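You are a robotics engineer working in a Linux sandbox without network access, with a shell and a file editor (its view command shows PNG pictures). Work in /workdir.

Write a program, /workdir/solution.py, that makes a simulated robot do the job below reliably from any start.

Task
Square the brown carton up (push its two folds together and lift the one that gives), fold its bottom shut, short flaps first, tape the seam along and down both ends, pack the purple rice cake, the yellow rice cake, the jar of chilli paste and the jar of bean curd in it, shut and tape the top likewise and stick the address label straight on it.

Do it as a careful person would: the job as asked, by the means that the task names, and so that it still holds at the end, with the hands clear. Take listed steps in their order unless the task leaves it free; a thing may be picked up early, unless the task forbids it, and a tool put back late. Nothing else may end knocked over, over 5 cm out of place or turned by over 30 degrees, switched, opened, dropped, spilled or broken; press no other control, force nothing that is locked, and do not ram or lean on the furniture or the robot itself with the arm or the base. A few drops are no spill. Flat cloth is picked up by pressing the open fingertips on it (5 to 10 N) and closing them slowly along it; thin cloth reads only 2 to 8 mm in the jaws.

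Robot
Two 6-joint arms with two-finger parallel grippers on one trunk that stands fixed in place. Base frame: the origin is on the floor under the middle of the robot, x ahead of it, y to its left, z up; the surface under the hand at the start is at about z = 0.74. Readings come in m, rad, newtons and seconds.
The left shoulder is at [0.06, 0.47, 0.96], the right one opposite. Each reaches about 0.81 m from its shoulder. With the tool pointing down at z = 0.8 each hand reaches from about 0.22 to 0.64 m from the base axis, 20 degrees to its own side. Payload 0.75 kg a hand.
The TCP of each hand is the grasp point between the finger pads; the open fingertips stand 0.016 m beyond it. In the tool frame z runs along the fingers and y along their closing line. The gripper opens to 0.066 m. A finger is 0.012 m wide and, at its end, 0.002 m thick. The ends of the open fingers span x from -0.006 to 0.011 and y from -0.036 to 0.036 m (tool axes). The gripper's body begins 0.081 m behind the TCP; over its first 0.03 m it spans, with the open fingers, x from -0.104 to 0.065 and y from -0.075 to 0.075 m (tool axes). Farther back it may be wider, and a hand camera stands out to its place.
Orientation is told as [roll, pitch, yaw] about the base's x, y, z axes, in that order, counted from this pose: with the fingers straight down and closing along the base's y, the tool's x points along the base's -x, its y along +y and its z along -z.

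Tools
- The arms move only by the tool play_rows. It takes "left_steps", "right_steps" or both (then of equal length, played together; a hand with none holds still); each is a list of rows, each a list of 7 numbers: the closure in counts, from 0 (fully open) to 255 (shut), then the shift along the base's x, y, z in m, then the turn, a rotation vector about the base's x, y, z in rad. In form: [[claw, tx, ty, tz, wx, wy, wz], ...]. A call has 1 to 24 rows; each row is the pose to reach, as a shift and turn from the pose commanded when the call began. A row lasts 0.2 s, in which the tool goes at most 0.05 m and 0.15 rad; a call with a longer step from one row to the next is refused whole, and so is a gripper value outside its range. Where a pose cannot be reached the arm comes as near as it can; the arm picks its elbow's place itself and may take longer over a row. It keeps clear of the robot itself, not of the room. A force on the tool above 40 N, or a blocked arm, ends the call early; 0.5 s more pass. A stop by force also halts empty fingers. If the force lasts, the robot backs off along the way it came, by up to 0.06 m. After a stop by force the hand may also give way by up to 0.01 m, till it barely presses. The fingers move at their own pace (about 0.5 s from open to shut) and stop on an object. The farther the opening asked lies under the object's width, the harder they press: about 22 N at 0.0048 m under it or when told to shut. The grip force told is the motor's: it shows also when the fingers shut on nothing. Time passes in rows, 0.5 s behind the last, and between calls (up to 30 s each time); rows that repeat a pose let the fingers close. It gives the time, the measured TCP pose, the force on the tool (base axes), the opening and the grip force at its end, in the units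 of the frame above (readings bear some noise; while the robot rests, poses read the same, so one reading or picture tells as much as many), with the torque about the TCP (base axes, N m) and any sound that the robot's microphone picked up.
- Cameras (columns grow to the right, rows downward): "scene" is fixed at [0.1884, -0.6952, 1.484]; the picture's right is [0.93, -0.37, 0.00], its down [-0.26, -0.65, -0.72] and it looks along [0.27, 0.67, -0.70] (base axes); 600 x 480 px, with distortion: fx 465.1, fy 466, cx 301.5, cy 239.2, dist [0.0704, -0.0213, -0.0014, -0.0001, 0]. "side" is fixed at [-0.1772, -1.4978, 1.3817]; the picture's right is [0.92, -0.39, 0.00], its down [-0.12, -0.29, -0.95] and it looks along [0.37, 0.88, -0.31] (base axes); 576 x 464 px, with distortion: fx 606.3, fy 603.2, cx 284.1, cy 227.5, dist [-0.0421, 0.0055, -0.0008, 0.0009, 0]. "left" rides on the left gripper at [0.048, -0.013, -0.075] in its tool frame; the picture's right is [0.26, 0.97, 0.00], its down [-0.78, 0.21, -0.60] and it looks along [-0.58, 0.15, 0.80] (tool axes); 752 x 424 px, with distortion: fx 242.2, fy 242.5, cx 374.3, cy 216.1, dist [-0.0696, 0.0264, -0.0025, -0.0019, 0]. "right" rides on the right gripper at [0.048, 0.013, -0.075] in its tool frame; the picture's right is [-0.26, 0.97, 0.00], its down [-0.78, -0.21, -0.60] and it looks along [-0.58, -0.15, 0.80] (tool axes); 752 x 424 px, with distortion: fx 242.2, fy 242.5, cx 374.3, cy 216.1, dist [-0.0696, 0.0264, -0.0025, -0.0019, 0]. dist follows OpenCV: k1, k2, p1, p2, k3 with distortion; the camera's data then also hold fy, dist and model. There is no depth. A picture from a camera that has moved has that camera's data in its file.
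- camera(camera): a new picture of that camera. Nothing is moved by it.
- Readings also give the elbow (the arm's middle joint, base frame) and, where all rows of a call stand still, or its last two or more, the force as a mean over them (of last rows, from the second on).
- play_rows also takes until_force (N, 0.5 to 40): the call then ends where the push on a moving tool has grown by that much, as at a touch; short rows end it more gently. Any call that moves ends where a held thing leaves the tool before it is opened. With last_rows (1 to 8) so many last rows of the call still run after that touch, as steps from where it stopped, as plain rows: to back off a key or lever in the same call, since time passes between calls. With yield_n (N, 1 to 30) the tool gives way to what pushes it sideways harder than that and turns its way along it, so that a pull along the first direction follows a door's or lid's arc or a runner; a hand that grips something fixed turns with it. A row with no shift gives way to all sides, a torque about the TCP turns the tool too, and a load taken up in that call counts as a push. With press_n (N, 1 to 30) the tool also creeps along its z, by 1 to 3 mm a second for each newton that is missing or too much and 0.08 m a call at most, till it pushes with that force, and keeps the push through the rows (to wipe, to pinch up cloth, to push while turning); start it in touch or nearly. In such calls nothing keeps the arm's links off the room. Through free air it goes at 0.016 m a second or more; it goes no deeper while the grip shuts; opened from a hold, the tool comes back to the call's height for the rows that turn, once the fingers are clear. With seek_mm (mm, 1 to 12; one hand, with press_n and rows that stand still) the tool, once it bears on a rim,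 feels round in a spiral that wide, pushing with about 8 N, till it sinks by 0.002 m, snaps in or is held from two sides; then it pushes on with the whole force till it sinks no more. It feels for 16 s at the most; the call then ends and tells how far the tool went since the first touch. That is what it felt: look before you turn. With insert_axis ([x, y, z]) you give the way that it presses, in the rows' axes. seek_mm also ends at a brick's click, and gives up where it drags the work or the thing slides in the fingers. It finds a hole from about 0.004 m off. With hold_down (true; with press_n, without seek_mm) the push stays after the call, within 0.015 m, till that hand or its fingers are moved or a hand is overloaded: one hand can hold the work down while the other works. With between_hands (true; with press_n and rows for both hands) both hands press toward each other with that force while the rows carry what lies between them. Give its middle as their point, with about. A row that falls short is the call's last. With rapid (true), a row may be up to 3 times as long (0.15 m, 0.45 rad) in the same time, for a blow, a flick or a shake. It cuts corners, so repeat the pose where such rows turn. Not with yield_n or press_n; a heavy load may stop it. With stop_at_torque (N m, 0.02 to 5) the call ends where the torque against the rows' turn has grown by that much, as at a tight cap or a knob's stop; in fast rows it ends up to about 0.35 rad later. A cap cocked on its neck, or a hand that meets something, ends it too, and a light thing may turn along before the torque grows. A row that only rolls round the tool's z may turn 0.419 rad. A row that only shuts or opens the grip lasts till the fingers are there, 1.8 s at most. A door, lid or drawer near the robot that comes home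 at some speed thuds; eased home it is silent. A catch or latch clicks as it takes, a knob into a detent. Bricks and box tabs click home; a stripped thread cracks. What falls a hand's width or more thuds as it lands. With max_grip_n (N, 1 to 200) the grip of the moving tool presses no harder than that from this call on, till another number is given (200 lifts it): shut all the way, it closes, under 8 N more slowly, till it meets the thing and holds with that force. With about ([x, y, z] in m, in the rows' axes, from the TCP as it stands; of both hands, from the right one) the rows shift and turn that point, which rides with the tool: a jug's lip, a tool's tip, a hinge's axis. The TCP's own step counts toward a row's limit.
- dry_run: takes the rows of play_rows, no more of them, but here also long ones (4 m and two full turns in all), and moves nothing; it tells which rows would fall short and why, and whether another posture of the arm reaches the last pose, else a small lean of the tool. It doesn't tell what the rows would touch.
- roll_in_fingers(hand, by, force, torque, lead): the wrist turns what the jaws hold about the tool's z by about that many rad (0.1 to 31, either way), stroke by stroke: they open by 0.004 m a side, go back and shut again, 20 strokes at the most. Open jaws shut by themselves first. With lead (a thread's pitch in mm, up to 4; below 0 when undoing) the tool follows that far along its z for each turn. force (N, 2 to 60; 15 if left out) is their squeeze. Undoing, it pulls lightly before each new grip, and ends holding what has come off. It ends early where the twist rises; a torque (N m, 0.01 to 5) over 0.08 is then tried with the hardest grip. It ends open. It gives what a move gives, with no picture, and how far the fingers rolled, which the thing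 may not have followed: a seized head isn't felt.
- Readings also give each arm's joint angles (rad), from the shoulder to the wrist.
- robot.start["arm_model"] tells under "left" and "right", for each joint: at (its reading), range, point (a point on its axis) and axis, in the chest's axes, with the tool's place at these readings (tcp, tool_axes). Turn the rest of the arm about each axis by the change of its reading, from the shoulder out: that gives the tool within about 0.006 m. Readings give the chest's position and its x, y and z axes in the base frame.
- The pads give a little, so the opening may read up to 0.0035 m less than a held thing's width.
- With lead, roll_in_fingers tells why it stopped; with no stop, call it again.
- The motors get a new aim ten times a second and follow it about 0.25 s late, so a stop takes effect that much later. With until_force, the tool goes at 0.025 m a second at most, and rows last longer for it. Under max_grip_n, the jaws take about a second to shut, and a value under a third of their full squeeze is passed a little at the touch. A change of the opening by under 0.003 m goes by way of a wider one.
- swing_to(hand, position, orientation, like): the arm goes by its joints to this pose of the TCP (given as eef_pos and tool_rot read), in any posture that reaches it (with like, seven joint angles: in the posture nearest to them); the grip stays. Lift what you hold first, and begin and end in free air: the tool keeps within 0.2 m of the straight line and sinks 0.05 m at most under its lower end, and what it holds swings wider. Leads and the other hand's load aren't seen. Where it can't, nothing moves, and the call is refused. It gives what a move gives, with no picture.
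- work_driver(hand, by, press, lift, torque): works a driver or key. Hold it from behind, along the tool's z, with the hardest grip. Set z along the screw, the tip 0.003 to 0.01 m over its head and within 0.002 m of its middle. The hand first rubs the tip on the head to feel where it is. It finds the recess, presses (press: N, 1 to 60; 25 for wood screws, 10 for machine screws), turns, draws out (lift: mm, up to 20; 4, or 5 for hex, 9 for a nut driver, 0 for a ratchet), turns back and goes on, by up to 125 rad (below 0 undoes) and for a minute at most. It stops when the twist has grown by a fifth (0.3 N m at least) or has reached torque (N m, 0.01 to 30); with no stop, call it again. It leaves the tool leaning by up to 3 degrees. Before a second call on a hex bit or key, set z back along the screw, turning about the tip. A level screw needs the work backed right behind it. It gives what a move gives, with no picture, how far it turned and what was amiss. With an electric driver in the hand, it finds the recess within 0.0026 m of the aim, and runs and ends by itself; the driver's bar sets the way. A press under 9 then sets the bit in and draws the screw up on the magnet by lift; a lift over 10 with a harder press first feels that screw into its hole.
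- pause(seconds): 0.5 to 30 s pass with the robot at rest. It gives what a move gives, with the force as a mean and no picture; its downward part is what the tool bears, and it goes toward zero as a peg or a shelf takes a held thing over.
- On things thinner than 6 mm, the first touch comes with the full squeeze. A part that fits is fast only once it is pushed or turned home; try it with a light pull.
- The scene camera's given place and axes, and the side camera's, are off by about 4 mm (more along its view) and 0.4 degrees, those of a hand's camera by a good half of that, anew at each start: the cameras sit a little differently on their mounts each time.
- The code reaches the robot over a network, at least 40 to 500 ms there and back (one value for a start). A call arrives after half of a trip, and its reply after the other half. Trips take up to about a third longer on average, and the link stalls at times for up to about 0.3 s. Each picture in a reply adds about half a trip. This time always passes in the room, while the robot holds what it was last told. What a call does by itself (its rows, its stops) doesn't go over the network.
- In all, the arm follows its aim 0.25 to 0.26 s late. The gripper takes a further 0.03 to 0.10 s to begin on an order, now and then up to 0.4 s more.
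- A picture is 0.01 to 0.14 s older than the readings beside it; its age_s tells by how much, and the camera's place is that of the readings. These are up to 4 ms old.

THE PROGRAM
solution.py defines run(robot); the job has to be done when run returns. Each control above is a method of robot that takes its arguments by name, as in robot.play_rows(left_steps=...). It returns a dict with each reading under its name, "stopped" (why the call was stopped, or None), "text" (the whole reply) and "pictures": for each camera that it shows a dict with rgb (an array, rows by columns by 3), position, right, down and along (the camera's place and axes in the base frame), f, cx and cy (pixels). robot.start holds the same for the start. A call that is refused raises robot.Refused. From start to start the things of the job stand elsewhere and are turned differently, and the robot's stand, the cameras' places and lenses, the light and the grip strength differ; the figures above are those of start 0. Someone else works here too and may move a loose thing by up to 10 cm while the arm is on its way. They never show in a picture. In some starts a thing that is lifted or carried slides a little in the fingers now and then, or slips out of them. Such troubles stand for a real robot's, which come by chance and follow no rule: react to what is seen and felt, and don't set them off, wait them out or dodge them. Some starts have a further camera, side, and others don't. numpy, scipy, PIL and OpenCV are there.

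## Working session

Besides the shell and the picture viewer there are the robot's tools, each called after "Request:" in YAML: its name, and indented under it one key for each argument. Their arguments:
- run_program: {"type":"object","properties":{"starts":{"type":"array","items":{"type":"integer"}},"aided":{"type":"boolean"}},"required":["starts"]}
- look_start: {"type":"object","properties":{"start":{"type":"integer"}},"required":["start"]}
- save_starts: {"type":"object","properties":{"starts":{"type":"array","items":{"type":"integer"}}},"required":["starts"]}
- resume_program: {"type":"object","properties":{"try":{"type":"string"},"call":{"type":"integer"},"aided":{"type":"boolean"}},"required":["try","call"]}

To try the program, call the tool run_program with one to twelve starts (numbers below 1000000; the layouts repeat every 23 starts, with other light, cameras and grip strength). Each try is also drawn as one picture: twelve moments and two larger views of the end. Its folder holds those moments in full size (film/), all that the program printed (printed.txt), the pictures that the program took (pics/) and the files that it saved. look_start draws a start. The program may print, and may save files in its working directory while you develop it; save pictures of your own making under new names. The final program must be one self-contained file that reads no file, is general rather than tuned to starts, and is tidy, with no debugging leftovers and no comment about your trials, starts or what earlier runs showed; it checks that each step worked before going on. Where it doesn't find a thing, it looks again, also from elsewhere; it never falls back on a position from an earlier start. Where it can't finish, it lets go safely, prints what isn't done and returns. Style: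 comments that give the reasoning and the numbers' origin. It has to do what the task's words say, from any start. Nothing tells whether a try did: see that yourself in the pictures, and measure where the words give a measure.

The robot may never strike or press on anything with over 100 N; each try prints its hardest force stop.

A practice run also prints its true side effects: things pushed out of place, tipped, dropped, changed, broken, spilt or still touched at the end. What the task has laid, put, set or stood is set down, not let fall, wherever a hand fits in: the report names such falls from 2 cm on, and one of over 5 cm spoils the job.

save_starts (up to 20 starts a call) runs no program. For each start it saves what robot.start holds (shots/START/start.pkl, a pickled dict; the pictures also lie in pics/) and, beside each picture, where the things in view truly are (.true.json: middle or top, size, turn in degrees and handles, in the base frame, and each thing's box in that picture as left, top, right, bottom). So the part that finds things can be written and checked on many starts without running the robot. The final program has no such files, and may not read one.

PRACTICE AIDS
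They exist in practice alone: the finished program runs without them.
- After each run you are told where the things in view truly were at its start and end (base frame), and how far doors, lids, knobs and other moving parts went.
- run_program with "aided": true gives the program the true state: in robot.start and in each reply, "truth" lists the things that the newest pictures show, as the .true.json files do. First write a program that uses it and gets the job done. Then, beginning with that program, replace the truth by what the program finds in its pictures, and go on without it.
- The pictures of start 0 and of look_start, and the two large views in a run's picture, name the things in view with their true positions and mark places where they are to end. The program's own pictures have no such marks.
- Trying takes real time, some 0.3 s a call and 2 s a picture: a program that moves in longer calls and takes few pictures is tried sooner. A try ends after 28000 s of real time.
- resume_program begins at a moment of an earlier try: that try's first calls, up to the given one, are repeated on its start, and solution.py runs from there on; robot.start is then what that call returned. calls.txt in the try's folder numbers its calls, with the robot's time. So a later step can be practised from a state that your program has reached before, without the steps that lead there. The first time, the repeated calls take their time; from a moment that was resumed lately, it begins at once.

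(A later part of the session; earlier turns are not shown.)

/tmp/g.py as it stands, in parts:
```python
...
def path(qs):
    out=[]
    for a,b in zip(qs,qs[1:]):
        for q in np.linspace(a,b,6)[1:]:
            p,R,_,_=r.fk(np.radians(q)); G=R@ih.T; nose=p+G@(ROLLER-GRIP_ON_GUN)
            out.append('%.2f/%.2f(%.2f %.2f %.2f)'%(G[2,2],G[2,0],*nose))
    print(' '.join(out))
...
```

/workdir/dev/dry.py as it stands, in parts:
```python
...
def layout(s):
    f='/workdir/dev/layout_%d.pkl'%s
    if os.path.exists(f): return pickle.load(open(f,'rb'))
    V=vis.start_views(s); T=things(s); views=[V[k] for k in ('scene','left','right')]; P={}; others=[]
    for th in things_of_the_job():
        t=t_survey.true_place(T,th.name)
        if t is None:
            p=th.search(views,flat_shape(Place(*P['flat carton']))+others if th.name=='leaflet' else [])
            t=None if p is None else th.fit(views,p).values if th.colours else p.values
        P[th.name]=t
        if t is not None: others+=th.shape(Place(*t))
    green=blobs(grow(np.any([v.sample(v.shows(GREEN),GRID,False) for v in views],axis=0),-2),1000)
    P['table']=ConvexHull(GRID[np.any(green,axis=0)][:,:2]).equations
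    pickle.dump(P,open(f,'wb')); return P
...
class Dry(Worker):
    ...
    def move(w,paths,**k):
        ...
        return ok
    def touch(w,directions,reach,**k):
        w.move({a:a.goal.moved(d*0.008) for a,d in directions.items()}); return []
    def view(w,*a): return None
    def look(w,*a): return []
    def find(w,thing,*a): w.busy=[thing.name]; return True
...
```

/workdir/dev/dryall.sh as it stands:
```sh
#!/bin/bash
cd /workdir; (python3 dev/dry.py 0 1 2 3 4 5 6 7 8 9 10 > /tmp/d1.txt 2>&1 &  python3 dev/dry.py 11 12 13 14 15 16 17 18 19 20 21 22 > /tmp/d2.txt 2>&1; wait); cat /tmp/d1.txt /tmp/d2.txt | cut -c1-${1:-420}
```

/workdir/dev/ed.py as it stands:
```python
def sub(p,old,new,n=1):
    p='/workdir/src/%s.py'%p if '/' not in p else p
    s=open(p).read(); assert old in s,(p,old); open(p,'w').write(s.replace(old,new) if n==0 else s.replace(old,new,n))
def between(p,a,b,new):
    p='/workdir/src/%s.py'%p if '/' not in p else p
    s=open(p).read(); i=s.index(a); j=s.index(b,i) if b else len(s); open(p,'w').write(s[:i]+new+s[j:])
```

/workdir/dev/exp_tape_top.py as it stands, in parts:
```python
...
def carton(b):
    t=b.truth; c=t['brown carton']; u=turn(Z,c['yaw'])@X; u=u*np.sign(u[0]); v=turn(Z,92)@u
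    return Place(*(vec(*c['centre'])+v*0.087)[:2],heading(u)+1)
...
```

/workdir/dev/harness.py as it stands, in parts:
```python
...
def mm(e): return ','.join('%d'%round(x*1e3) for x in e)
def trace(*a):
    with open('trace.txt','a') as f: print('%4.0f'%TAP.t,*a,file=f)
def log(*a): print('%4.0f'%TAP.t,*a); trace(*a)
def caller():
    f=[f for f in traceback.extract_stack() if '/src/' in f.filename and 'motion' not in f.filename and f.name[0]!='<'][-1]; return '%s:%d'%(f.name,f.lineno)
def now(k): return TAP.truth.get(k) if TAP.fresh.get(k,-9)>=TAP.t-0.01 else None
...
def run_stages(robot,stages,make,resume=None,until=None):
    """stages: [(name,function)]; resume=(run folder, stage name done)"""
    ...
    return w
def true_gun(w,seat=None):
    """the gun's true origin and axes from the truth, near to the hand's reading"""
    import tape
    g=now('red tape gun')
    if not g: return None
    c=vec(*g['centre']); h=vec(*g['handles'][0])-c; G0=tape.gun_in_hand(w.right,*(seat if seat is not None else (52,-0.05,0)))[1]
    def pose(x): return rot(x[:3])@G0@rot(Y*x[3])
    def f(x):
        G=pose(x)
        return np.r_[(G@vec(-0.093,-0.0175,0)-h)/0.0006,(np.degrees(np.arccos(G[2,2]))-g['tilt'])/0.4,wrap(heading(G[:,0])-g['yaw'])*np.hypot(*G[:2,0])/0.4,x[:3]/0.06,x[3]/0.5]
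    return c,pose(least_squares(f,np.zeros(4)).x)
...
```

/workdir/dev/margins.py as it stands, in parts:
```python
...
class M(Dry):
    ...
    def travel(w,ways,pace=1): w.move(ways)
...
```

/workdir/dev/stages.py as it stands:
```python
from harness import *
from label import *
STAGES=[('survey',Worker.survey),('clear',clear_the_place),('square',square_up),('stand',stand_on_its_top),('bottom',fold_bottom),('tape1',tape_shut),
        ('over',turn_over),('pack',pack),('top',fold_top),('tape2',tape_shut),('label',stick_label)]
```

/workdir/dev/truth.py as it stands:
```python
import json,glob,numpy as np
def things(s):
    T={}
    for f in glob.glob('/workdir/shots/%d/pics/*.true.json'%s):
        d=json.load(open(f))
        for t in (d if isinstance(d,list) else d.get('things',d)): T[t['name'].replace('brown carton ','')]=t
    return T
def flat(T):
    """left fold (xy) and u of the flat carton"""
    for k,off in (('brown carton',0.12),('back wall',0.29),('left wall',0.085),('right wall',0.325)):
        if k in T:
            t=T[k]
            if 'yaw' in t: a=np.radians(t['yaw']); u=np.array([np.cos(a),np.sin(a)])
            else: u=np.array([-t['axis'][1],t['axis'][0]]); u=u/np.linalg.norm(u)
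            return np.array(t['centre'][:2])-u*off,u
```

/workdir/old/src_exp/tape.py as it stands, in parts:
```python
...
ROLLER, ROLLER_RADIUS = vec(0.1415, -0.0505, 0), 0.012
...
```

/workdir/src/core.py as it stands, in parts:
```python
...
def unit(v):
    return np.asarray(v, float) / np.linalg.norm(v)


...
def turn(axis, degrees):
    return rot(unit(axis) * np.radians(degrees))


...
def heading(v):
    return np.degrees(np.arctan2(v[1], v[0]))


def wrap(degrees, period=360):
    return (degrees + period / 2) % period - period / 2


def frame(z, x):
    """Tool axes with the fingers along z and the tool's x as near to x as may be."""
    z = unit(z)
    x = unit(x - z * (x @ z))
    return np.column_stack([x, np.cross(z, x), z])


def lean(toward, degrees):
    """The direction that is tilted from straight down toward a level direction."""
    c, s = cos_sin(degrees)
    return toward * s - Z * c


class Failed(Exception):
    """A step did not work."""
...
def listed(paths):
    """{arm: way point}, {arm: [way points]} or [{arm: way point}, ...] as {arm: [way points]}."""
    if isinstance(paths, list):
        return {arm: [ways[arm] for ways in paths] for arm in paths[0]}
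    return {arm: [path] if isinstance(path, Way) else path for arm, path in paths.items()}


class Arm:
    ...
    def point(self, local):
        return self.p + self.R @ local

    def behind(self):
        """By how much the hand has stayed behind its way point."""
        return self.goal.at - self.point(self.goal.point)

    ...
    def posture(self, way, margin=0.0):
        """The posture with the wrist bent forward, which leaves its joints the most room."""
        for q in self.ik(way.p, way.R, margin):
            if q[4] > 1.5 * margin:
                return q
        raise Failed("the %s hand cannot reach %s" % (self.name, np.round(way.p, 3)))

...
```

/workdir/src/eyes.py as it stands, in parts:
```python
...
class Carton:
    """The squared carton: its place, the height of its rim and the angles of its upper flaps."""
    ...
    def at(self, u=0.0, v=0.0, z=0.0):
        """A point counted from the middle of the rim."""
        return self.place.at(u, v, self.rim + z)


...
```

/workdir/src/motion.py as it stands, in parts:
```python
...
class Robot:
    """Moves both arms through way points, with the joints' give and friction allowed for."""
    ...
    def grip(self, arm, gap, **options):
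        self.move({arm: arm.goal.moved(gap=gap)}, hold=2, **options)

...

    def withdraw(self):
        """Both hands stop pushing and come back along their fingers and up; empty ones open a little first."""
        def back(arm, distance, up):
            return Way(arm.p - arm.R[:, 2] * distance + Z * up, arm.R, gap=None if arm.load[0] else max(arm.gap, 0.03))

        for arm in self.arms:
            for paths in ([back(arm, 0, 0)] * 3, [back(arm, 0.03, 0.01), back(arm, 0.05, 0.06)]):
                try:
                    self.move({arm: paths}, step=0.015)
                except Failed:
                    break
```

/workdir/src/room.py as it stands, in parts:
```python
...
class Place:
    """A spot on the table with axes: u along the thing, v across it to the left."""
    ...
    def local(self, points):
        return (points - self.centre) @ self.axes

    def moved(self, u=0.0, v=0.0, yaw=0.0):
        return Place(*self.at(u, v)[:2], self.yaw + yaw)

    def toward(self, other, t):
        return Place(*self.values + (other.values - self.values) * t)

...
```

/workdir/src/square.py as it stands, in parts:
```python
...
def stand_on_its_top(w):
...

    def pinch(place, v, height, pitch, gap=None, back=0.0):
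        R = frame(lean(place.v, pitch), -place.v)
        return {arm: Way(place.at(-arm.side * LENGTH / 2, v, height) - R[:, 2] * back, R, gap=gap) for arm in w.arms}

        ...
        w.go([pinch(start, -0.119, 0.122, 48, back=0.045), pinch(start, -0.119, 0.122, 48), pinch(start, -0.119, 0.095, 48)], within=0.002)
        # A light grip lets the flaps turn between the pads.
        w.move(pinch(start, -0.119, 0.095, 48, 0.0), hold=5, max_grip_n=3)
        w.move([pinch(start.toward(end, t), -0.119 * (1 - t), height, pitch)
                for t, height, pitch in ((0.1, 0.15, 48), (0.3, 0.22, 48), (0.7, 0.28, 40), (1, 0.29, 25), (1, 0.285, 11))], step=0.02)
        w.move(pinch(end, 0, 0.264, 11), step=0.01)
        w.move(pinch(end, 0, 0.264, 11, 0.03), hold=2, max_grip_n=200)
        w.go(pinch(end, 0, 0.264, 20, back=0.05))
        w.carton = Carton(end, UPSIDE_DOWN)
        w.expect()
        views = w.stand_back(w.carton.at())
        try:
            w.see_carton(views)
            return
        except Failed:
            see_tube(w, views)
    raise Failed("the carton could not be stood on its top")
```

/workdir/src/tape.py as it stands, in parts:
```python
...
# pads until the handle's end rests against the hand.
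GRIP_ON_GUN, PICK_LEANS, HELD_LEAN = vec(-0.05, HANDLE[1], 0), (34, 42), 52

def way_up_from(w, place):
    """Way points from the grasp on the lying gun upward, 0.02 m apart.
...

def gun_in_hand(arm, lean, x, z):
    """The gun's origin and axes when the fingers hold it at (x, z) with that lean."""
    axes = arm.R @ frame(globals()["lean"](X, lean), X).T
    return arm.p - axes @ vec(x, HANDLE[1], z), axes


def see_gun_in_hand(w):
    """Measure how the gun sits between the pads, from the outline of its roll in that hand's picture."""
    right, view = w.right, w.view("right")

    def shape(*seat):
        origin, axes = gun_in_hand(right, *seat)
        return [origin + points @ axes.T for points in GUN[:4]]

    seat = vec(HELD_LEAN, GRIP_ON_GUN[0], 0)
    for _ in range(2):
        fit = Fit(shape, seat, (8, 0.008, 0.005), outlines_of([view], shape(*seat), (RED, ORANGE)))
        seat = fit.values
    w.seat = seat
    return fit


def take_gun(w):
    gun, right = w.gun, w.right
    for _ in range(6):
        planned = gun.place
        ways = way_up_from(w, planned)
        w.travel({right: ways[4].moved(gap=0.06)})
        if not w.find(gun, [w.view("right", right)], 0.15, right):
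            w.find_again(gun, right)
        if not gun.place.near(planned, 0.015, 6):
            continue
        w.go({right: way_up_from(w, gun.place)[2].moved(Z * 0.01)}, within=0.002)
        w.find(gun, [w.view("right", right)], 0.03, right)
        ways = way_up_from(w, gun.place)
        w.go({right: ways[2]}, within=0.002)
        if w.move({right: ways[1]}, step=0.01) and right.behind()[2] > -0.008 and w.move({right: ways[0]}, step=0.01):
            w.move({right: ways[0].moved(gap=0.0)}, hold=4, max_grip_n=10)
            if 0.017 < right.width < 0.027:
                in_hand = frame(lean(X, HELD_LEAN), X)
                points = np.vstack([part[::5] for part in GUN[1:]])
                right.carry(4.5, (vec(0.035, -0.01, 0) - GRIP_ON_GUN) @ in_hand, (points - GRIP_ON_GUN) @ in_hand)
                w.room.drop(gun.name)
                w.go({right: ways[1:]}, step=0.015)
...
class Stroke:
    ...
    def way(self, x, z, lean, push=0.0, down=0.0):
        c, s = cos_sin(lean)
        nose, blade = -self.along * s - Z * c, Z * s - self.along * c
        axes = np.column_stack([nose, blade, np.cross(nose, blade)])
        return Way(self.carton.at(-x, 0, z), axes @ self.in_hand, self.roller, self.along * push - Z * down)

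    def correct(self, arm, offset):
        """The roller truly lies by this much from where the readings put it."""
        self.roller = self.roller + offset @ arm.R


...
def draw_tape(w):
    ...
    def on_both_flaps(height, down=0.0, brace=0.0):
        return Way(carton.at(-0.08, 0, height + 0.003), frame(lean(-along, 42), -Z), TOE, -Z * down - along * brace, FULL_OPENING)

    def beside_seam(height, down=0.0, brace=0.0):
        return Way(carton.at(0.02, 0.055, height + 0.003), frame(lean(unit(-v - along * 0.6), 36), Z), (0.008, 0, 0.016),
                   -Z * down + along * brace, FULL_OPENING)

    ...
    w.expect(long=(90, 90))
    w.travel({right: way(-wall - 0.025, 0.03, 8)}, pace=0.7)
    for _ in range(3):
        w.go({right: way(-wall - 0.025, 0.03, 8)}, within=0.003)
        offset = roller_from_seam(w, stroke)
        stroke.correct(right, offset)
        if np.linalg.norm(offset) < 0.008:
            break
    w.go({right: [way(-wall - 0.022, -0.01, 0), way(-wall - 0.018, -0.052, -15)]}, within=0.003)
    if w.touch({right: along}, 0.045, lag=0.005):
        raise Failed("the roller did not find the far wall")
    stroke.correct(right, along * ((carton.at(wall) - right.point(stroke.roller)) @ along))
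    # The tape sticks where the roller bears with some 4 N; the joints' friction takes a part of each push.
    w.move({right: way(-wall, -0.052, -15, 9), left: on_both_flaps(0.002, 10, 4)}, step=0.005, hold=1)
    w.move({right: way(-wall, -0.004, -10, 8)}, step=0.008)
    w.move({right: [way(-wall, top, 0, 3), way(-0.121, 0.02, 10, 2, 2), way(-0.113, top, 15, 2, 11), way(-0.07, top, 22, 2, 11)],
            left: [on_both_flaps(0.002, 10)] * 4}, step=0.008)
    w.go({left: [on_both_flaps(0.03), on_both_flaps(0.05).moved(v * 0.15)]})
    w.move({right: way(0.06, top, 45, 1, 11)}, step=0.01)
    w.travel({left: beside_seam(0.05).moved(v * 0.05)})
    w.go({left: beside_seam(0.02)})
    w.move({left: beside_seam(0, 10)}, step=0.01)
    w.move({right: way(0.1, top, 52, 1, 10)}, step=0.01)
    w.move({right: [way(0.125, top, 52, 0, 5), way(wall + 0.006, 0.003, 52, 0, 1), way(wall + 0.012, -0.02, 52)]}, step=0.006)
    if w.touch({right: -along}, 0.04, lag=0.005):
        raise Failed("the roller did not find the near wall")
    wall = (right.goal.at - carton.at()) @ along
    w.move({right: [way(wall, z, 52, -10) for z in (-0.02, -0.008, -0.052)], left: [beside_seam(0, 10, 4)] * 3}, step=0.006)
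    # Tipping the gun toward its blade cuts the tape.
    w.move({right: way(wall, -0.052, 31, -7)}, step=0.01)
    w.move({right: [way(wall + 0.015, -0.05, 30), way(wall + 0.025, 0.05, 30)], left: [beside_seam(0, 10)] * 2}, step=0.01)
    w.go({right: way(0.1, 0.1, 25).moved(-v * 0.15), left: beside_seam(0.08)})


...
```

View /workdir/pics/t.png

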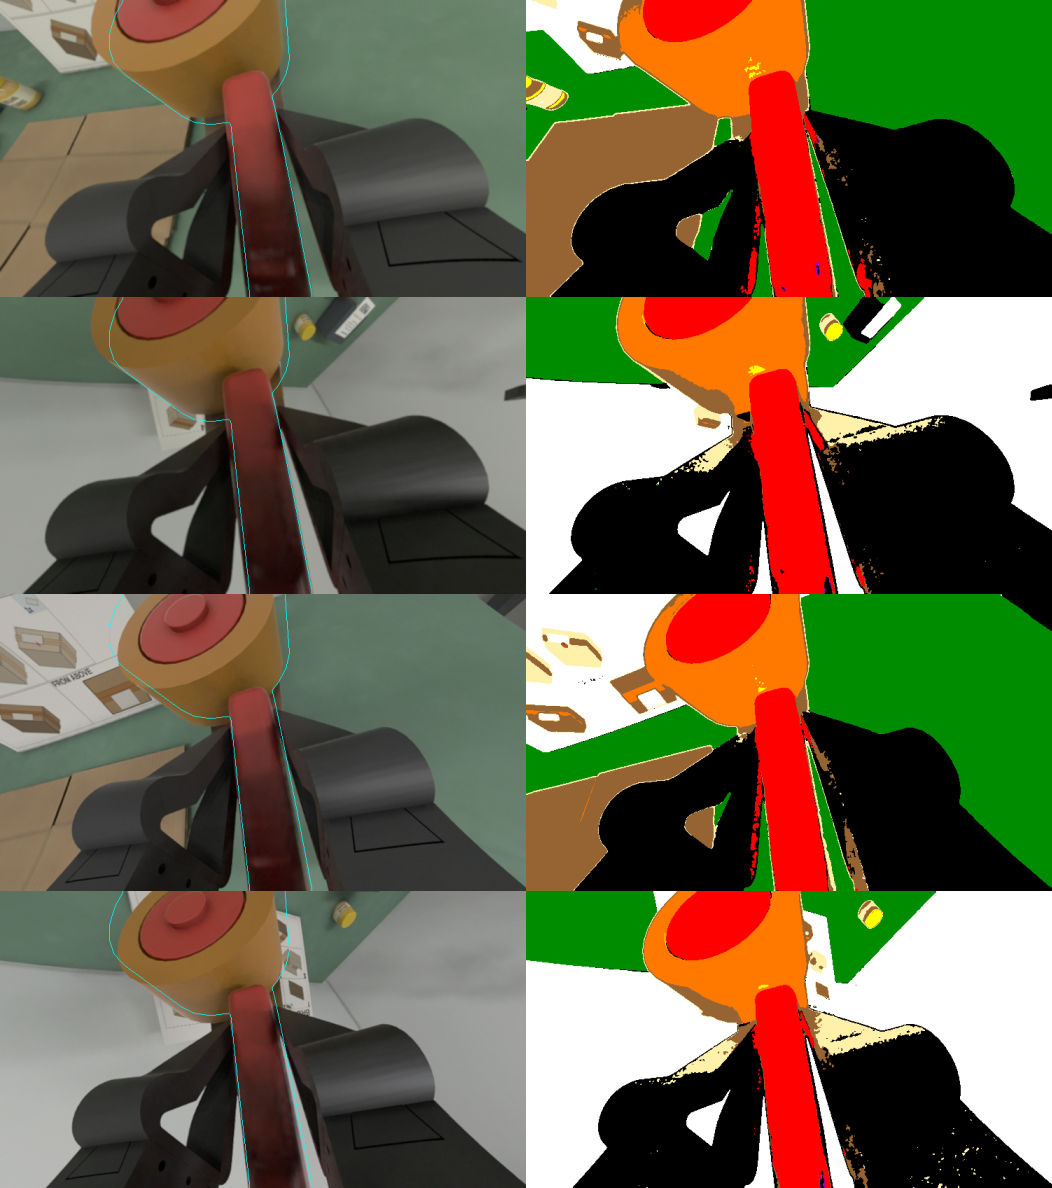

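```bash
cd /workdir
python3 - <<'E'
import sys; sys.path[:0]=['dev']
from ed import *
between('tape','def gun_in_hand(','def take_gun','')
sub('tape','''                see_gun_in_hand(w)
''','')
sub('tape','(34, 42), 52','(34, 42), 54')
sub('tape','''        w.go({right: way_up_from(w, gun.place)[2].moved(Z * 0.01)}, within=0.002)
        w.find(gun, [w.view("right", right)], 0.03, right)
''','''        w.go({right: way_up_from(w, gun.place)[2].moved(Z * 0.01)}, within=0.002)
        if not w.find(gun, [w.view("right", right)], 0.03, right):
            continue
''')
sub('motion','''    def withdraw(self):''','''    def bear(self, arm, way, reach, **others):
        """Press on a surface whose place is known only within `reach`, with the way point's push.

        The soft arm comes to rest on the surface whatever it was told, so the way point is moved to
        there until the two agree. Returns by how much it was moved."""
        direction, shift = unit(way.push), 0.0
        for _ in range(6):
            self.move({arm: way.moved(direction * shift)}, step=0.006)
            ahead = -arm.behind() @ direction
            shift += ahead
            if abs(shift) > reach:
                break
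            if abs(ahead) < 0.004:
                return direction * shift
        raise Failed("the %s hand finds nothing to bear on" % arm.name)

    def withdraw(self):''')
sub('motion','reach, **others)','reach)')
between('square','    def pinch(place, v, height, pitch, gap=None, back=0.0):','        w.carton = Carton(end','''    def pinch(place, v, height, turned=0.0, gap=None, back=0.0):
        """The left wrist can follow less than half of the carton's turn."""
        return {arm: Way(place.at(-arm.side * LENGTH / 2, v, height) - R[:, 2] * back, R, gap=gap)
                for arm, part in zip(w.arms, (0.44, 1)) for R in [turn(place.u, -turned * part) @ frame(lean(place.v, 48), -place.v)]}

    for _ in range(3):
        place, angle = w.tube
        start = place.moved(u=0.1 / np.tan(np.radians(angle)))
        # The fingers come in high, where the hands' cameras pass over the arms' plate.
        w.travel(pinch(start, -0.14, 0.2, 0, 0.05, 0.04))
        w.go([pinch(start, -0.119, 0.122, back=0.045), pinch(start, -0.119, 0.122), pinch(start, -0.119, 0.095)], within=0.002)
        # The right hand turns the carton; the left grip is so light that its flap turns between the pads.
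        w.move(pinch(start, -0.119, 0.095, gap=0.0), hold=5, max_grip_n=2)
        w.grip(w.right, 0.0, max_grip_n=15)
        # The turn keeps just behind what the rise allows, so the far end skims the table.
        w.move([pinch(start.toward(end, t), -0.119 * (1 - t), height, turned) for t, height, turned in
                ((0.1, 0.15, 10), (0.3, 0.22, 28), (0.6, 0.27, 52), (0.85, 0.29, 70), (1, 0.29, 84))], step=0.02)
        w.grip(w.right, 0.0, max_grip_n=2)
        w.move(pinch(end, 0, 0.266, 84), step=0.01)
        w.move(pinch(end, 0, 0.266, 84, 0.03), hold=2, max_grip_n=200)
        w.go(pinch(end, 0, 0.266, 70, back=0.05))
''')
between('tape','''    w.go({right: [way(-wall - 0.022''','''    w.move({right: way(-wall, -0.004''','''    w.go({right: [way(-wall - 0.022, -0.01, 0), way(-wall - 0.018, -0.052, -15)]}, within=0.003)
    # The tape sticks where the roller bears with some 4 N; the joints' friction takes a part of each push.
    w.move({left: on_both_flaps(0.002, 10, 4)})
    stroke.correct(right, -w.bear(right, way(-wall, -0.052, -15, 9), 0.035))
''')
between('tape','''    w.move({right: [way(-wall, top, 0, 3)''','''    w.go({left: [on_both_flaps(0.03)''','''    w.move({right: [way(-wall, top, 0, 3), way(-0.121, 0.02, 10, 2, 2), way(-0.113, top, 15, 2, 11)],
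            left: [on_both_flaps(0.002, 10)] * 3}, step=0.008)
    w.move({right: way(-0.07, top, 22, 2, 11)}, step=0.008)
    stroke.correct(right, -w.bear(right, way(-0.07, top, 22, 0, 11), 0.02))
''')
between('tape','''    if w.touch({right: -along}''','''    w.move({right: [way(wall, z''','''    stroke.correct(right, -w.bear(right, way(wall, -0.02, 52, -8), 0.03))
''')
sub('tape','for z in (-0.02, -0.008, -0.052)], left: [beside_seam(0, 10, 4)] * 3}','for z in (-0.008, -0.052)], left: [beside_seam(0, 10, 4)] * 2}')
between('dev/harness.py'.replace('dev/','/workdir/dev/'),'def true_gun(w','zzzz' and '','''def true_gun(w):
    """the gun's true origin and axes from the truth, near to the hand's reading"""
    g=now('red tape gun')
    if not g: return None
    c=vec(*g['centre']); h=vec(*g['handles'][0])-c; G0=w.right.R@frame(lean(X,54),X).T
    def pose(x): return rot(x[:3])@G0@rot(Y*x[3])
    def f(x):
        G=pose(x)
        return np.r_[(G@vec(-0.093,-0.0175,0)-h)/0.0006,(np.degrees(np.arccos(G[2,2]))-g['tilt'])/0.4,wrap(heading(G[:,0])-g['yaw'])*np.hypot(*G[:2,0])/0.4,x[:3]/0.06,x[3]/0.5]
    return c,pose(least_squares(f,np.zeros(4)).x)
def true_carton(w):
    t=now('brown carton'); P=w.carton.place
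    if not t: return None
    l=P.local(vec(*t['centre'])); Q=Place(*t['centre'][:2],P.yaw+wrap(t['yaw']-P.yaw,180))
    return Q.moved(v=-np.sign(l[1])*0.085)
def true_roller(w):
    """roller in the true carton's axes from its rim, and the gun's roll/yaw against the carton"""
    g,P=true_gun(w),true_carton(w)
    if g is None or P is None: return None
    a=g[1][:,2]@P.axes
    return P.local(g[0]+g[1]@ROLLER)-Z*w.carton.rim,np.degrees(np.arcsin(a[[0,2]]))
''')
E
cat > solution.py <<'E'
import sys; sys.path.insert(0,'/workdir/dev')
from stages import *
import tape, harness
def by_truth(w,stroke):
    w.look(w.left); t=true_roller(w)
    if t is None: log('no truth'); return np.zeros(3)
    off=t[0]-(w.carton.place.local(w.right.point(stroke.roller))-Z*w.carton.rim)
    log('roller off',mm(off),t[1].round()); return w.carton.place.axes@(off*[0,1,0])
tape.roller_from_seam=by_truth
def run(robot):
    mv=Robot.move
    def watched(w,paths,**k):
        r=mv(w,paths,**k); c=caller()
        if c.startswith('draw_tape') and w.right in listed(paths) and w.right.goal.push.any():
            w.look(w.left); t=true_roller(w); trace('   true',c,t and (mm(t[0]),t[1].round()),mm(true_carton(w).values-w.carton.place.values) if t else '')
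        if c.startswith('stand_on') and len(listed(paths))==2 and w.left.gap==0:
            w.look(); trace('   true',c,now('brown carton'))
        return r
    Robot.move=watched
    run_stages(robot,STAGES,Worker)
E
sed -i 's/    def touch(w,directions,reach,\*\*k):/    def bear(w,a,way,reach): w.move({a:way}); return np.zeros(3)\n&/' dev/dry.py; JOLT=1 dev/dryall.sh | grep -E "FAILED|route"
```

```text
(no output)
```

```bash
cd /workdir; cat dev/dryall.sh; JOLT=1 python3 dev/dry.py 3 16 | cut -c1-250
```

```text
#!/bin/bash
cd /workdir; (python3 dev/dry.py 0 1 2 3 4 5 6 7 8 9 10 > /tmp/d1.txt 2>&1 &  python3 dev/dry.py 11 12 13 14 15 16 17 18 19 20 21 22 > /tmp/d2.txt 2>&1; wait); cat /tmp/d1.txt /tmp/d2.txt | cut -c1-${1:-420}
3 t=754 flat -0.10 pack -0.025 | stand_on_its_top/l/slab -10
16 t=707 flat -0.09 pack -0.025 | stand_on_its_top/l/slab -10
```

Request:
run_program:
  starts: [3,4,16,11]
  aided: true

```text
start 3: the program ran to its end; ended at 284 s after 233 calls; force stops 0; side effects: none; picture: runs/071_start3/film.png
truly, at the start (base frame, m): brown carton middle [0.46, -0.015, 0.742], turned -90.0 degrees; purple rice cake middle [0.385, 0.185, 0.758], turned -87.0 degrees; brown carton inside top [0.41, -0.015, 0.828], turned -90.0 degrees; yellow rice cake middle [0.373, 0.288, 0.758], turned 73.0 degrees; jar of chilli paste middle [0.515, 0.172, 0.769], turned -90.0 degrees; jar of bean curd middle [0.663, 0.153, 0.769], turned -59.0 degrees; address label middle [0.565, 0.285, 0.815], turned -90.0 degrees; brown carton front bottom flap middle [0.361, -0.015, 0.742], turned to 0.0 degrees (shut 90.0, open 0.0); brown carton left bottom flap middle [0.365, 0.02, 0.749], turned to 0.0 degrees (shut 90.0, open 0.0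); brown carton back bottom flap middle [0.361, -0.185, 0.752], turned to 0.0 degrees (shut 90.0, open 0.0); label feeder middle [0.591, 0.285, 0.777], turned -90.0 degrees; brown carton right bottom flap middle [0.365, -0.22, 0.745], turned to -0.0 degrees (shut 90.0, open 0.0); brown carton left wall middle [0.46, 0.02, 0.749], turned to 2.0 degrees (shut 90.0, open 0.0); brown carton back wall middle [0.46, -0.185, 0.752], turned to 178.0 degrees (shut 90.0, open 0.0); brown carton right wall middle [0.46, -0.22, 0.745], turned to 2.0 degrees (shut 90.0, open 0.0); brown carton front top flap middle [0.559, -0.015, 0.742], turned to 0.0 degrees (shut 90.0, open 0.0)
truly, at the end (base frame, m): brown carton middle [0.431, -0.072, 0.742], turned -84.0 degrees; purple rice cake middle [0.42, 0.417, 0.758], turned -124.0 degrees; brown carton inside top [0.382, -0.077, 0.828], turned -84.0 degrees; yellow rice cake middle [0.373, 0.288, 0.758], turned 73.0 degrees; jar of chilli paste middle [0.561, 0.437, 0.769], turned -137.0 degrees; jar of bean curd middle [0.487, 0.494, 0.769], turned -74.0 degrees; address label middle [0.565, 0.285, 0.815], turned -90.0 degrees; brown carton back bottom flap middle [0.35, -0.251, 0.752], turned to 0.0 degrees (shut 90.0, open 0.0); brown carton left bottom flap middle [0.333, -0.047, 0.749], turned to 0.0 degrees (shut 90.0, open 0.0); brown carton left wall middle [0.427, -0.037, 0.749], turned to 2.0 degrees (shut 90.0, open 0.0); brown carton right bottom flap middle [0.358, -0.286, 0.745], turned to 0.1 degrees (shut 90.0, open 0.0); brown carton back wall middle [0.448, -0.241, 0.752], turned to 178.0 degrees (shut 90.0, open 0.0); brown carton front bottom flap middle [0.333, -0.082, 0.742], turned to 0.1 degrees (shut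 90.0, open 0.0); brown carton right wall middle [0.452, -0.276, 0.745], turned to 2.0 degrees (shut 90.0, open 0.0); brown carton left top flap middle [0.522, -0.027, 0.749], turned to 0.0 degrees (shut 90.0, open 0.0); brown carton front top flap middle [0.529, -0.062, 0.742], turned to 0.1 degrees (shut 90.0, open 0.0)
truly, parts that move: brown carton front bottom flap turns from 90 (shut) to 0 (open) degrees: 0 at the start, 0 to 0.1 on the way, 0.1 at the end; brown carton left bottom flap turns from 90 (shut) to 0 (open) degrees: 0 at the start, 0 to 0 on the way, 0 at the end; brown carton back bottom flap turns from 90 (shut) to 0 (open) degrees: 0 at the start, 0 to 0 on the way, 0 at the end; brown carton right bottom flap turns from 90 (shut) to 0 (open) degrees: -0 at the start, -0 to 0.1 on the way, 0.1 at the end; brown carton left wall turns from 90 (shut) to 0 (open) degrees: 2 at the start, 2 to 2 on the way, 2 at the end; brown carton back wall turns from 90 (shut) to 0 (open) degrees: 178 at the start, 178 to 178 on the way, 178 at the end; brown carton right wall turns from 90 (shut) to 0 (open) degrees: 2 at the start, 2 to 2 on the way, 2 at the end; brown carton front top flap turns from 90 (shut) to 0 (open) degrees: 0 at the start, 0 to 0.1 on the way, 0.1 at the end
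survey@7 clear@38  113 (part_the_layers:80) the carton's layers did not part
 165 (part_the_layers:80) the carton's layers did not part
 218 (part_the_layers:80) the carton's layers did not part
 273 (part_the_layers:80) the carton's layers did not part
 282 (square_up:144) the flat carton would not open
 282 FAILED in square Failed('the flat carton would not open') square:144
 282  l p441.3,-117.3,737.3 e-3,1,-3 F3,-5,1 w66 | r p445.5,-119.5,738.6 e1,-1,-1 F3,2,0 w66
 282 bbf=0 bw=178 fbf=0 ftf=0 lbf=0 ltf=0 lw=2 rbf=0 rw=2

start 4: the program ran to its end; ended at 28 s after 19 calls; force stops 0; side effects: none; picture: runs/071_start4/film.png
truly, at the start (base frame, m): brown carton middle [0.315, -0.032, 0.742], turned -79.0 degrees; purple rice cake middle [0.32, 0.197, 0.758], turned -88.0 degrees; brown carton inside top [0.266, -0.041, 0.828], turned -79.0 degrees; yellow rice cake middle [0.268, 0.28, 0.758], turned -94.0 degrees; jar of chilli paste middle [0.431, 0.214, 0.769], turned -72.0 degrees; jar of bean curd middle [0.321, 0.364, 0.769], turned 152.0 degrees; address label middle [0.472, 0.325, 0.815], turned -90.0 degrees; brown carton left wall middle [0.308, 0.003, 0.749], turned to 2.0 degrees (shut 90.0, open 0.0); brown carton left top flap middle [0.402, 0.021, 0.749], turned to 0.0 degrees (shut 90.0, open 0.0); brown carton front top flap middle [0.412, -0.013, 0.742], turned to 0.0 degrees (shut 90.0, open 0.0); brown carton left bottom flap middle [0.215, -0.015, 0.749], turned to 0.0 degrees (shut 90.0, open 0.0); brown carton front bottom flap middle [0.218, -0.05, 0.742], turned to 0.0 degrees (shut 90.0, open 0.0); brown carton back wall middle [0.348, -0.198, 0.752], turned to 178.0 degrees (shut 90.0, open 0.0);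 brown carton back top flap middle [0.445, -0.179, 0.752], turned to 0.0 degrees (shut 90.0, open 0.0); brown carton right wall middle [0.354, -0.233, 0.745], turned to 2.0 degrees (shut 90.0, open 0.0); label feeder middle [0.498, 0.325, 0.777], turned -90.0 degrees
truly, at the end (base frame, m): brown carton middle [0.315, -0.032, 0.742], turned -79.0 degrees; purple rice cake middle [0.318, 0.196, 0.758], turned -89.0 degrees; brown carton inside top [0.266, -0.041, 0.828], turned -79.0 degrees; yellow rice cake middle [0.268, 0.28, 0.758], turned -94.0 degrees; jar of chilli paste middle [0.431, 0.214, 0.769], turned -72.0 degrees; jar of bean curd middle [0.321, 0.364, 0.769], turned 152.0 degrees; address label middle [0.472, 0.325, 0.815], turned -90.0 degrees; brown carton left top flap middle [0.402, 0.021, 0.749], turned to 0.0 degrees (shut 90.0, open 0.0); brown carton left wall middle [0.308, 0.003, 0.749], turned to 2.0 degrees (shut 90.0, open 0.0); label feeder middle [0.498, 0.325, 0.777], turned -90.0 degrees; brown carton front top flap middle [0.412, -0.013, 0.742], turned to 0.0 degrees (shut 90.0, open 0.0); brown carton left bottom flap middle [0.215, -0.015, 0.749], turned to 0.0 degrees (shut 90.0, open 0.0); brown carton front bottom flap middle [0.218, -0.05, 0.742], turned to 0.0 degrees (shut 90.0, open 0.0); red tape gun middle [0.439, -0.414, 0.769], turned 25.0 degrees; brown carton back top flap middle [0.445, -0.179, 0.752], turned to 0.0 degrees (shut 90.0, open 0.0); brown carton back wall middle [0.348, -0.198, 0.752], turned to 178.0 degrees (shut 90.0, open 0.0)
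truly, parts that move: brown carton left wall turns from 90 (shut) to 0 (open) degrees: 2 at the start, 2 to 2 on the way, 2 at the end; brown carton left top flap turns from 90 (shut) to 0 (open) degrees: 0 at the start, 0 to 0 on the way, 0 at the end; brown carton front top flap turns from 90 (shut) to 0 (open) degrees: 0 at the start, 0 to 0 on the way, 0 at the end; brown carton left bottom flap turns from 90 (shut) to 0 (open) degrees: 0 at the start, 0 to 0 on the way, 0 at the end; brown carton front bottom flap turns from 90 (shut) to 0 (open) degrees: 0 at the start, 0 to 0 on the way, 0 at the end; brown carton back wall turns from 90 (shut) to 0 (open) degrees: 178 at the start, 178 to 178 on the way, 178 at the end; brown carton back top flap turns from 90 (shut) to 0 (open) degrees: 0 at the start, 0 to 0 on the way, 0 at the end; brown carton right wall turns from 90 (shut) to 0 (open) degrees: 2 at the start, 2 to 2 on the way, 2 at the end
survey@7   27 ! pick:110 stopped in row 3 (left hand): the held thing left the tool; the commanded pose is now the measured one
  27 (pick:110) the left hand lost what it held
  27 FAILED in clear Slipped('the left hand lost what it held') goods:161 goods:149 goods:110 motion:71 harness:61 solution:13 motion:50
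  27  l p324.9,194.6,815.5 e0,0,0 F0,1,0 w0 | r p328.4,-372.0,1128.3 e0,0,0 F1,-1,-1 w66
  27 btf=0 bw=178 fbf=0 ftf=0 lbf=0 ltf=0 lw=2

start 16: the program ran to its end; ended at 287 s after 190 calls; force stops 0; side effects: pc carton back bottom is still touched; pc carton front bottom is still touched; pc gun is still touched; picture: runs/071_start16/film.png
truly, at the start (base frame, m): brown carton middle [0.41, -0.015, 0.742], turned -90.0 degrees; purple rice cake middle [0.335, 0.185, 0.758], turned -87.0 degrees; brown carton inside top [0.36, -0.015, 0.828], turned -90.0 degrees; yellow rice cake middle [0.302, 0.298, 0.758], turned -35.0 degrees; jar of chilli paste middle [0.42, 0.278, 0.769], turned 174.0 degrees; jar of bean curd middle [0.616, 0.156, 0.769], turned 180.0 degrees; address label middle [0.515, 0.285, 0.815], turned -90.0 degrees; brown carton left bottom flap middle [0.315, 0.02, 0.749], turned to 0.0 degrees (shut 90.0, open 0.0); brown carton front bottom flap middle [0.311, -0.015, 0.742], turned to 0.0 degrees (shut 90.0, open 0.0); brown carton left wall middle [0.41, 0.02, 0.749], turned to 2.0 degrees (shut 90.0, open 0.0); brown carton back bottom flap middle [0.311, -0.185, 0.752], turned to 0.0 degrees (shut 90.0, open 0.0); brown carton back wall middle [0.41, -0.185, 0.752], turned to 178.0 degrees (shut 90.0, open 0.0); brown carton left top flap middle [0.505, 0.02, 0.749], turned to 0.0 degrees (shut 90.0, open 0.0); brown carton front top flap middle [0.509, -0.015, 0.742], turned to 0.0 degrees (shut 90.0, open 0.0); brown carton right bottom flap middle [0.315, -0.22, 0.745], turned to -0.0 degrees (shut 90.0, open 0.0); brown carton right wall middle [0.41, -0.22, 0.745], turned to 2.0 degrees (shut 90.0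, open 0.0)
truly, at the end (base frame, m): brown carton middle [0.331, -0.144, 0.882], turned -35.0 degrees; purple rice cake middle [0.362, 0.403, 0.758], turned -121.0 degrees; brown carton inside top [0.38, -0.073, 0.931], turned -35.0 degrees; yellow rice cake middle [0.302, 0.298, 0.758], turned -35.0 degrees; jar of chilli paste middle [0.42, 0.278, 0.769], turned 174.0 degrees; jar of bean curd middle [0.616, 0.156, 0.769], turned 180.0 degrees; address label middle [0.515, 0.285, 0.815], turned -90.0 degrees; brown carton left bottom flap middle [0.317, -0.031, 0.933], turned to 90.7 degrees (shut 90.0, open 0.0); red tape gun middle [0.461, -0.133, 1.072], turned -45.0 degrees; brown carton left wall middle [0.283, -0.005, 0.881], turned to 87.9 degrees (shut 90.0, open 0.0); brown carton back bottom flap middle [0.41, -0.04, 0.937], turned to 90.3 degrees (shut 90.0, open 0.0); brown carton front bottom flap middle [0.355, -0.109, 0.937], turned to 90.3 degrees (shut 90.0, open 0.0); brown carton back wall middle [0.434, -0.005, 0.882], turned to 92.1 degrees (shut 90.0, open 0.0); brown carton left top flap middle [0.283, -0.005, 0.786], turned to 0.0 degrees (shut 90.0, open 0.0); brown carton right bottom flap middle [0.448, -0.118, 0.93], turned to 95.3 degrees (shut 90.0, open 0.0); brown carton back top flap middle [0.437, -0.003, 0.783], turned to -3.8 degrees (shut 90.0, open 0.0)
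truly, parts that move: brown carton left bottom flap turns from 90 (shut) to 0 (open) degrees: 0 at the start, -3.3 to 151.3 on the way, 90.7 at the end; brown carton front bottom flap turns from 90 (shut) to 0 (open) degrees: 0 at the start, -3.5 to 90.3 on the way, 90.3 at the end; brown carton left wall turns from 90 (shut) to 0 (open) degrees: 2 at the start, 2 to 135 on the way, 87.9 at the end; brown carton back bottom flap turns from 90 (shut) to 0 (open) degrees: 0 at the start, 0 to 90.4 on the way, 90.3 at the end; brown carton back wall turns from 90 (shut) to 0 (open) degrees: 178 at the start, 45 to 178 on the way, 92.1 at the end; brown carton left top flap turns from 90 (shut) to 0 (open) degrees: 0 at the start, 0 to 0 on the way, 0 at the end; brown carton front top flap turns from 90 (shut) to 0 (open) degrees: 0 at the start, -2.6 to 1.2 on the way, 0.2 at the end; brown carton right bottom flap turns from 90 (shut) to 0 (open) degrees: -0 at the start, -3.4 to 158.3 on the way, 95.3 at the end
survey@7 clear@19 square@79 stand@96 bottom@136  232 find tape gun [ 0.43 -0.44  8.68] err 9,-17,-1 123/0.86
 234 find tape gun [ 0.43 -0.44  9.2 ] err 9,-11,-1 104/0.78
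 268 roller off 1,0,1 [0. 2.]
 286 (draw_tape:135) the right hand finds nothing to bear on
 286 FAILED in tape1 Failed('the right hand finds nothing to bear on') tape:154 tape:135 motion:142
 286  l p313.1,-24.5,948.8 e-6,-3,7 F-3,5,18 w65 | r p475.6,-150.1,922.8 e32,-45,-9 F11,-4,3 w24
 286 bbf=90 btf=-4 bw=92 fbf=90 lbf=91 ltf=0 lw=88 rbf=95

start 11: the program ran to its end; ended at 609 s after 341 calls; force stops 0; side effects: pc carton is still touched; pc carton left top is still touched; pc carton back top is still touched; picture: runs/071_start11/film.png
truly, at the start (base frame, m): purple rice cake middle [0.327, 0.215, 0.758], turned 73.0 degrees; brown carton inside top [0.307, -0.025, 0.828], turned -72.0 degrees; yellow rice cake middle [0.289, 0.351, 0.758], turned 104.0 degrees; jar of chilli paste middle [0.463, 0.211, 0.769], turned 165.0 degrees; jar of bean curd middle [0.542, 0.175, 0.769], turned 178.0 degrees; address label middle [0.523, 0.341, 0.815], turned -84.0 degrees; brown carton left wall middle [0.344, 0.023, 0.749], turned to 2.0 degrees (shut 90.0, open 0.0); brown carton left top flap middle [0.434, 0.052, 0.749], turned to 0.0 degrees (shut 90.0, open 0.0); brown carton left bottom flap middle [0.253, -0.005, 0.749], turned to 0.0 degrees (shut 90.0, open 0.0); brown carton front top flap middle [0.449, 0.02, 0.742], turned to 0.0 degrees (shut 90.0, open 0.0); brown carton front bottom flap middle [0.26, -0.04, 0.742], turned to 0.0 degrees (shut 90.0, open 0.0); label feeder middle [0.549, 0.343, 0.777], turned -84.0 degrees; brown carton back wall middle [0.406, -0.172, 0.752], turned to 178.0 degrees (shut 90.0, open 0.0); brown carton back top flap middle [0.5, -0.142, 0.752], turned to 0.0 degrees (shut 90.0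, open 0.0); brown carton back bottom flap middle [0.312, -0.202, 0.752], turned to 0.0 degrees (shut 90.0, open 0.0); brown carton right wall middle [0.417, -0.206, 0.745], turned to 2.0 degrees (shut 90.0, open 0.0)
truly, at the end (base frame, m): brown carton middle [0.359, -0.096, 0.797], turned 150.0 degrees; purple rice cake middle [0.345, -0.042, 0.765], turned 60.0 degrees; brown carton inside top [0.402, -0.02, 0.748], turned 150.0 degrees; yellow rice cake middle [0.384, 0.026, 0.765], turned 57.0 degrees; jar of chilli paste middle [0.448, -0.099, 0.776], turned 94.0 degrees; jar of bean curd middle [0.477, -0.033, 0.776], turned 176.0 degrees; address label middle [0.523, 0.341, 0.815], turned -84.0 degrees; brown carton back top flap middle [0.437, 0.047, 0.895], turned to 14.7 degrees (shut 90.0, open 0.0); brown carton left top flap middle [0.47, -0.06, 0.86], turned to 75.7 degrees (shut 90.0, open 0.0); brown carton left wall middle [0.507, -0.08, 0.797], turned to 88.8 degrees (shut 90.0, open 0.0); brown carton front top flap middle [0.349, -0.113, 0.891], turned to -27.2 degrees (shut 90.0, open 0.0); brown carton back wall middle [0.443, 0.057, 0.797], turned to 91.2 degrees (shut 90.0, open 0.0); brown carton right top flap middle [0.333, 0.02, 0.853], turned to 84.4 degrees (shut 90.0, open 0.0); brown carton left bottom flap middle [0.469, -0.059, 0.745], turned to 89.7 degrees (shut 90.0, open 0.0); brown carton front bottom flap middle [0.381, -0.058, 0.742], turned to 90.0 degrees (shut 90.0, open 0.0); brown carton back bottom flap middle [0.421, 0.019, 0.742], turned to 90.0 degrees (shut 90.0, open 0.0)
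truly, parts that move: brown carton left wall turns from 90 (shut) to 0 (open) degrees: 2 at the start, 2 to 135 on the way, 88.8 at the end; brown carton left top flap turns from 90 (shut) to 0 (open) degrees: 0 at the start, 0 to 75.7 on the way, 75.7 at the end; brown carton left bottom flap turns from 90 (shut) to 0 (open) degrees: 0 at the start, -5.3 to 151.5 on the way, 89.7 at the end; brown carton front top flap turns from 90 (shut) to 0 (open) degrees: 0 at the start, -54.3 to 1.2 on the way, -27.2 at the end; brown carton front bottom flap turns from 90 (shut) to 0 (open) degrees: 0 at the start, -0.5 to 90.3 on the way, 90 at the end; brown carton back wall turns from 90 (shut) to 0 (open) degrees: 178 at the start, 45 to 178 on the way, 91.2 at the end; brown carton back top flap turns from 90 (shut) to 0 (open) degrees: 0 at the start, -51.3 to 14.7 on the way, 14.7 at the end; brown carton back bottom flap turns from 90 (shut) to 0 (open) degrees: 0 at the start, -0.1 to 90.3 on the way, 90 at the end
survey@7 clear@28 square@93 stand@110 bottom@140  251 find tape gun [ 0.51 -0.33  3.68] err 7,15,3 92/0.74
 253 find tape gun [ 0.51 -0.33  3.66] err 7,18,3 95/0.80
 259 find tape gun [ 0.51 -0.33  3.96] err 6,18,3 131/0.92
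 292 roller off 2,-5,9 [ 0. -0.]
tape1@233 over@260 pack@323  608 (fold_long_flaps:48) a long flap jams on a short one
 608 FAILED in top Failed('a long flap jams on a short one') fold:124 fold:48
 608  l p426.1,56.2,912.5 e25,23,8 F-2,17,11 w60 | r p457.1,-85.9,851.2 e10,-7,3 F-3,-6,8 w66
 608 bbf=90 btf=15 bw=91 fbf=90 ftf=-27 lbf=90 ltf=76 lw=89 rtf=84
```

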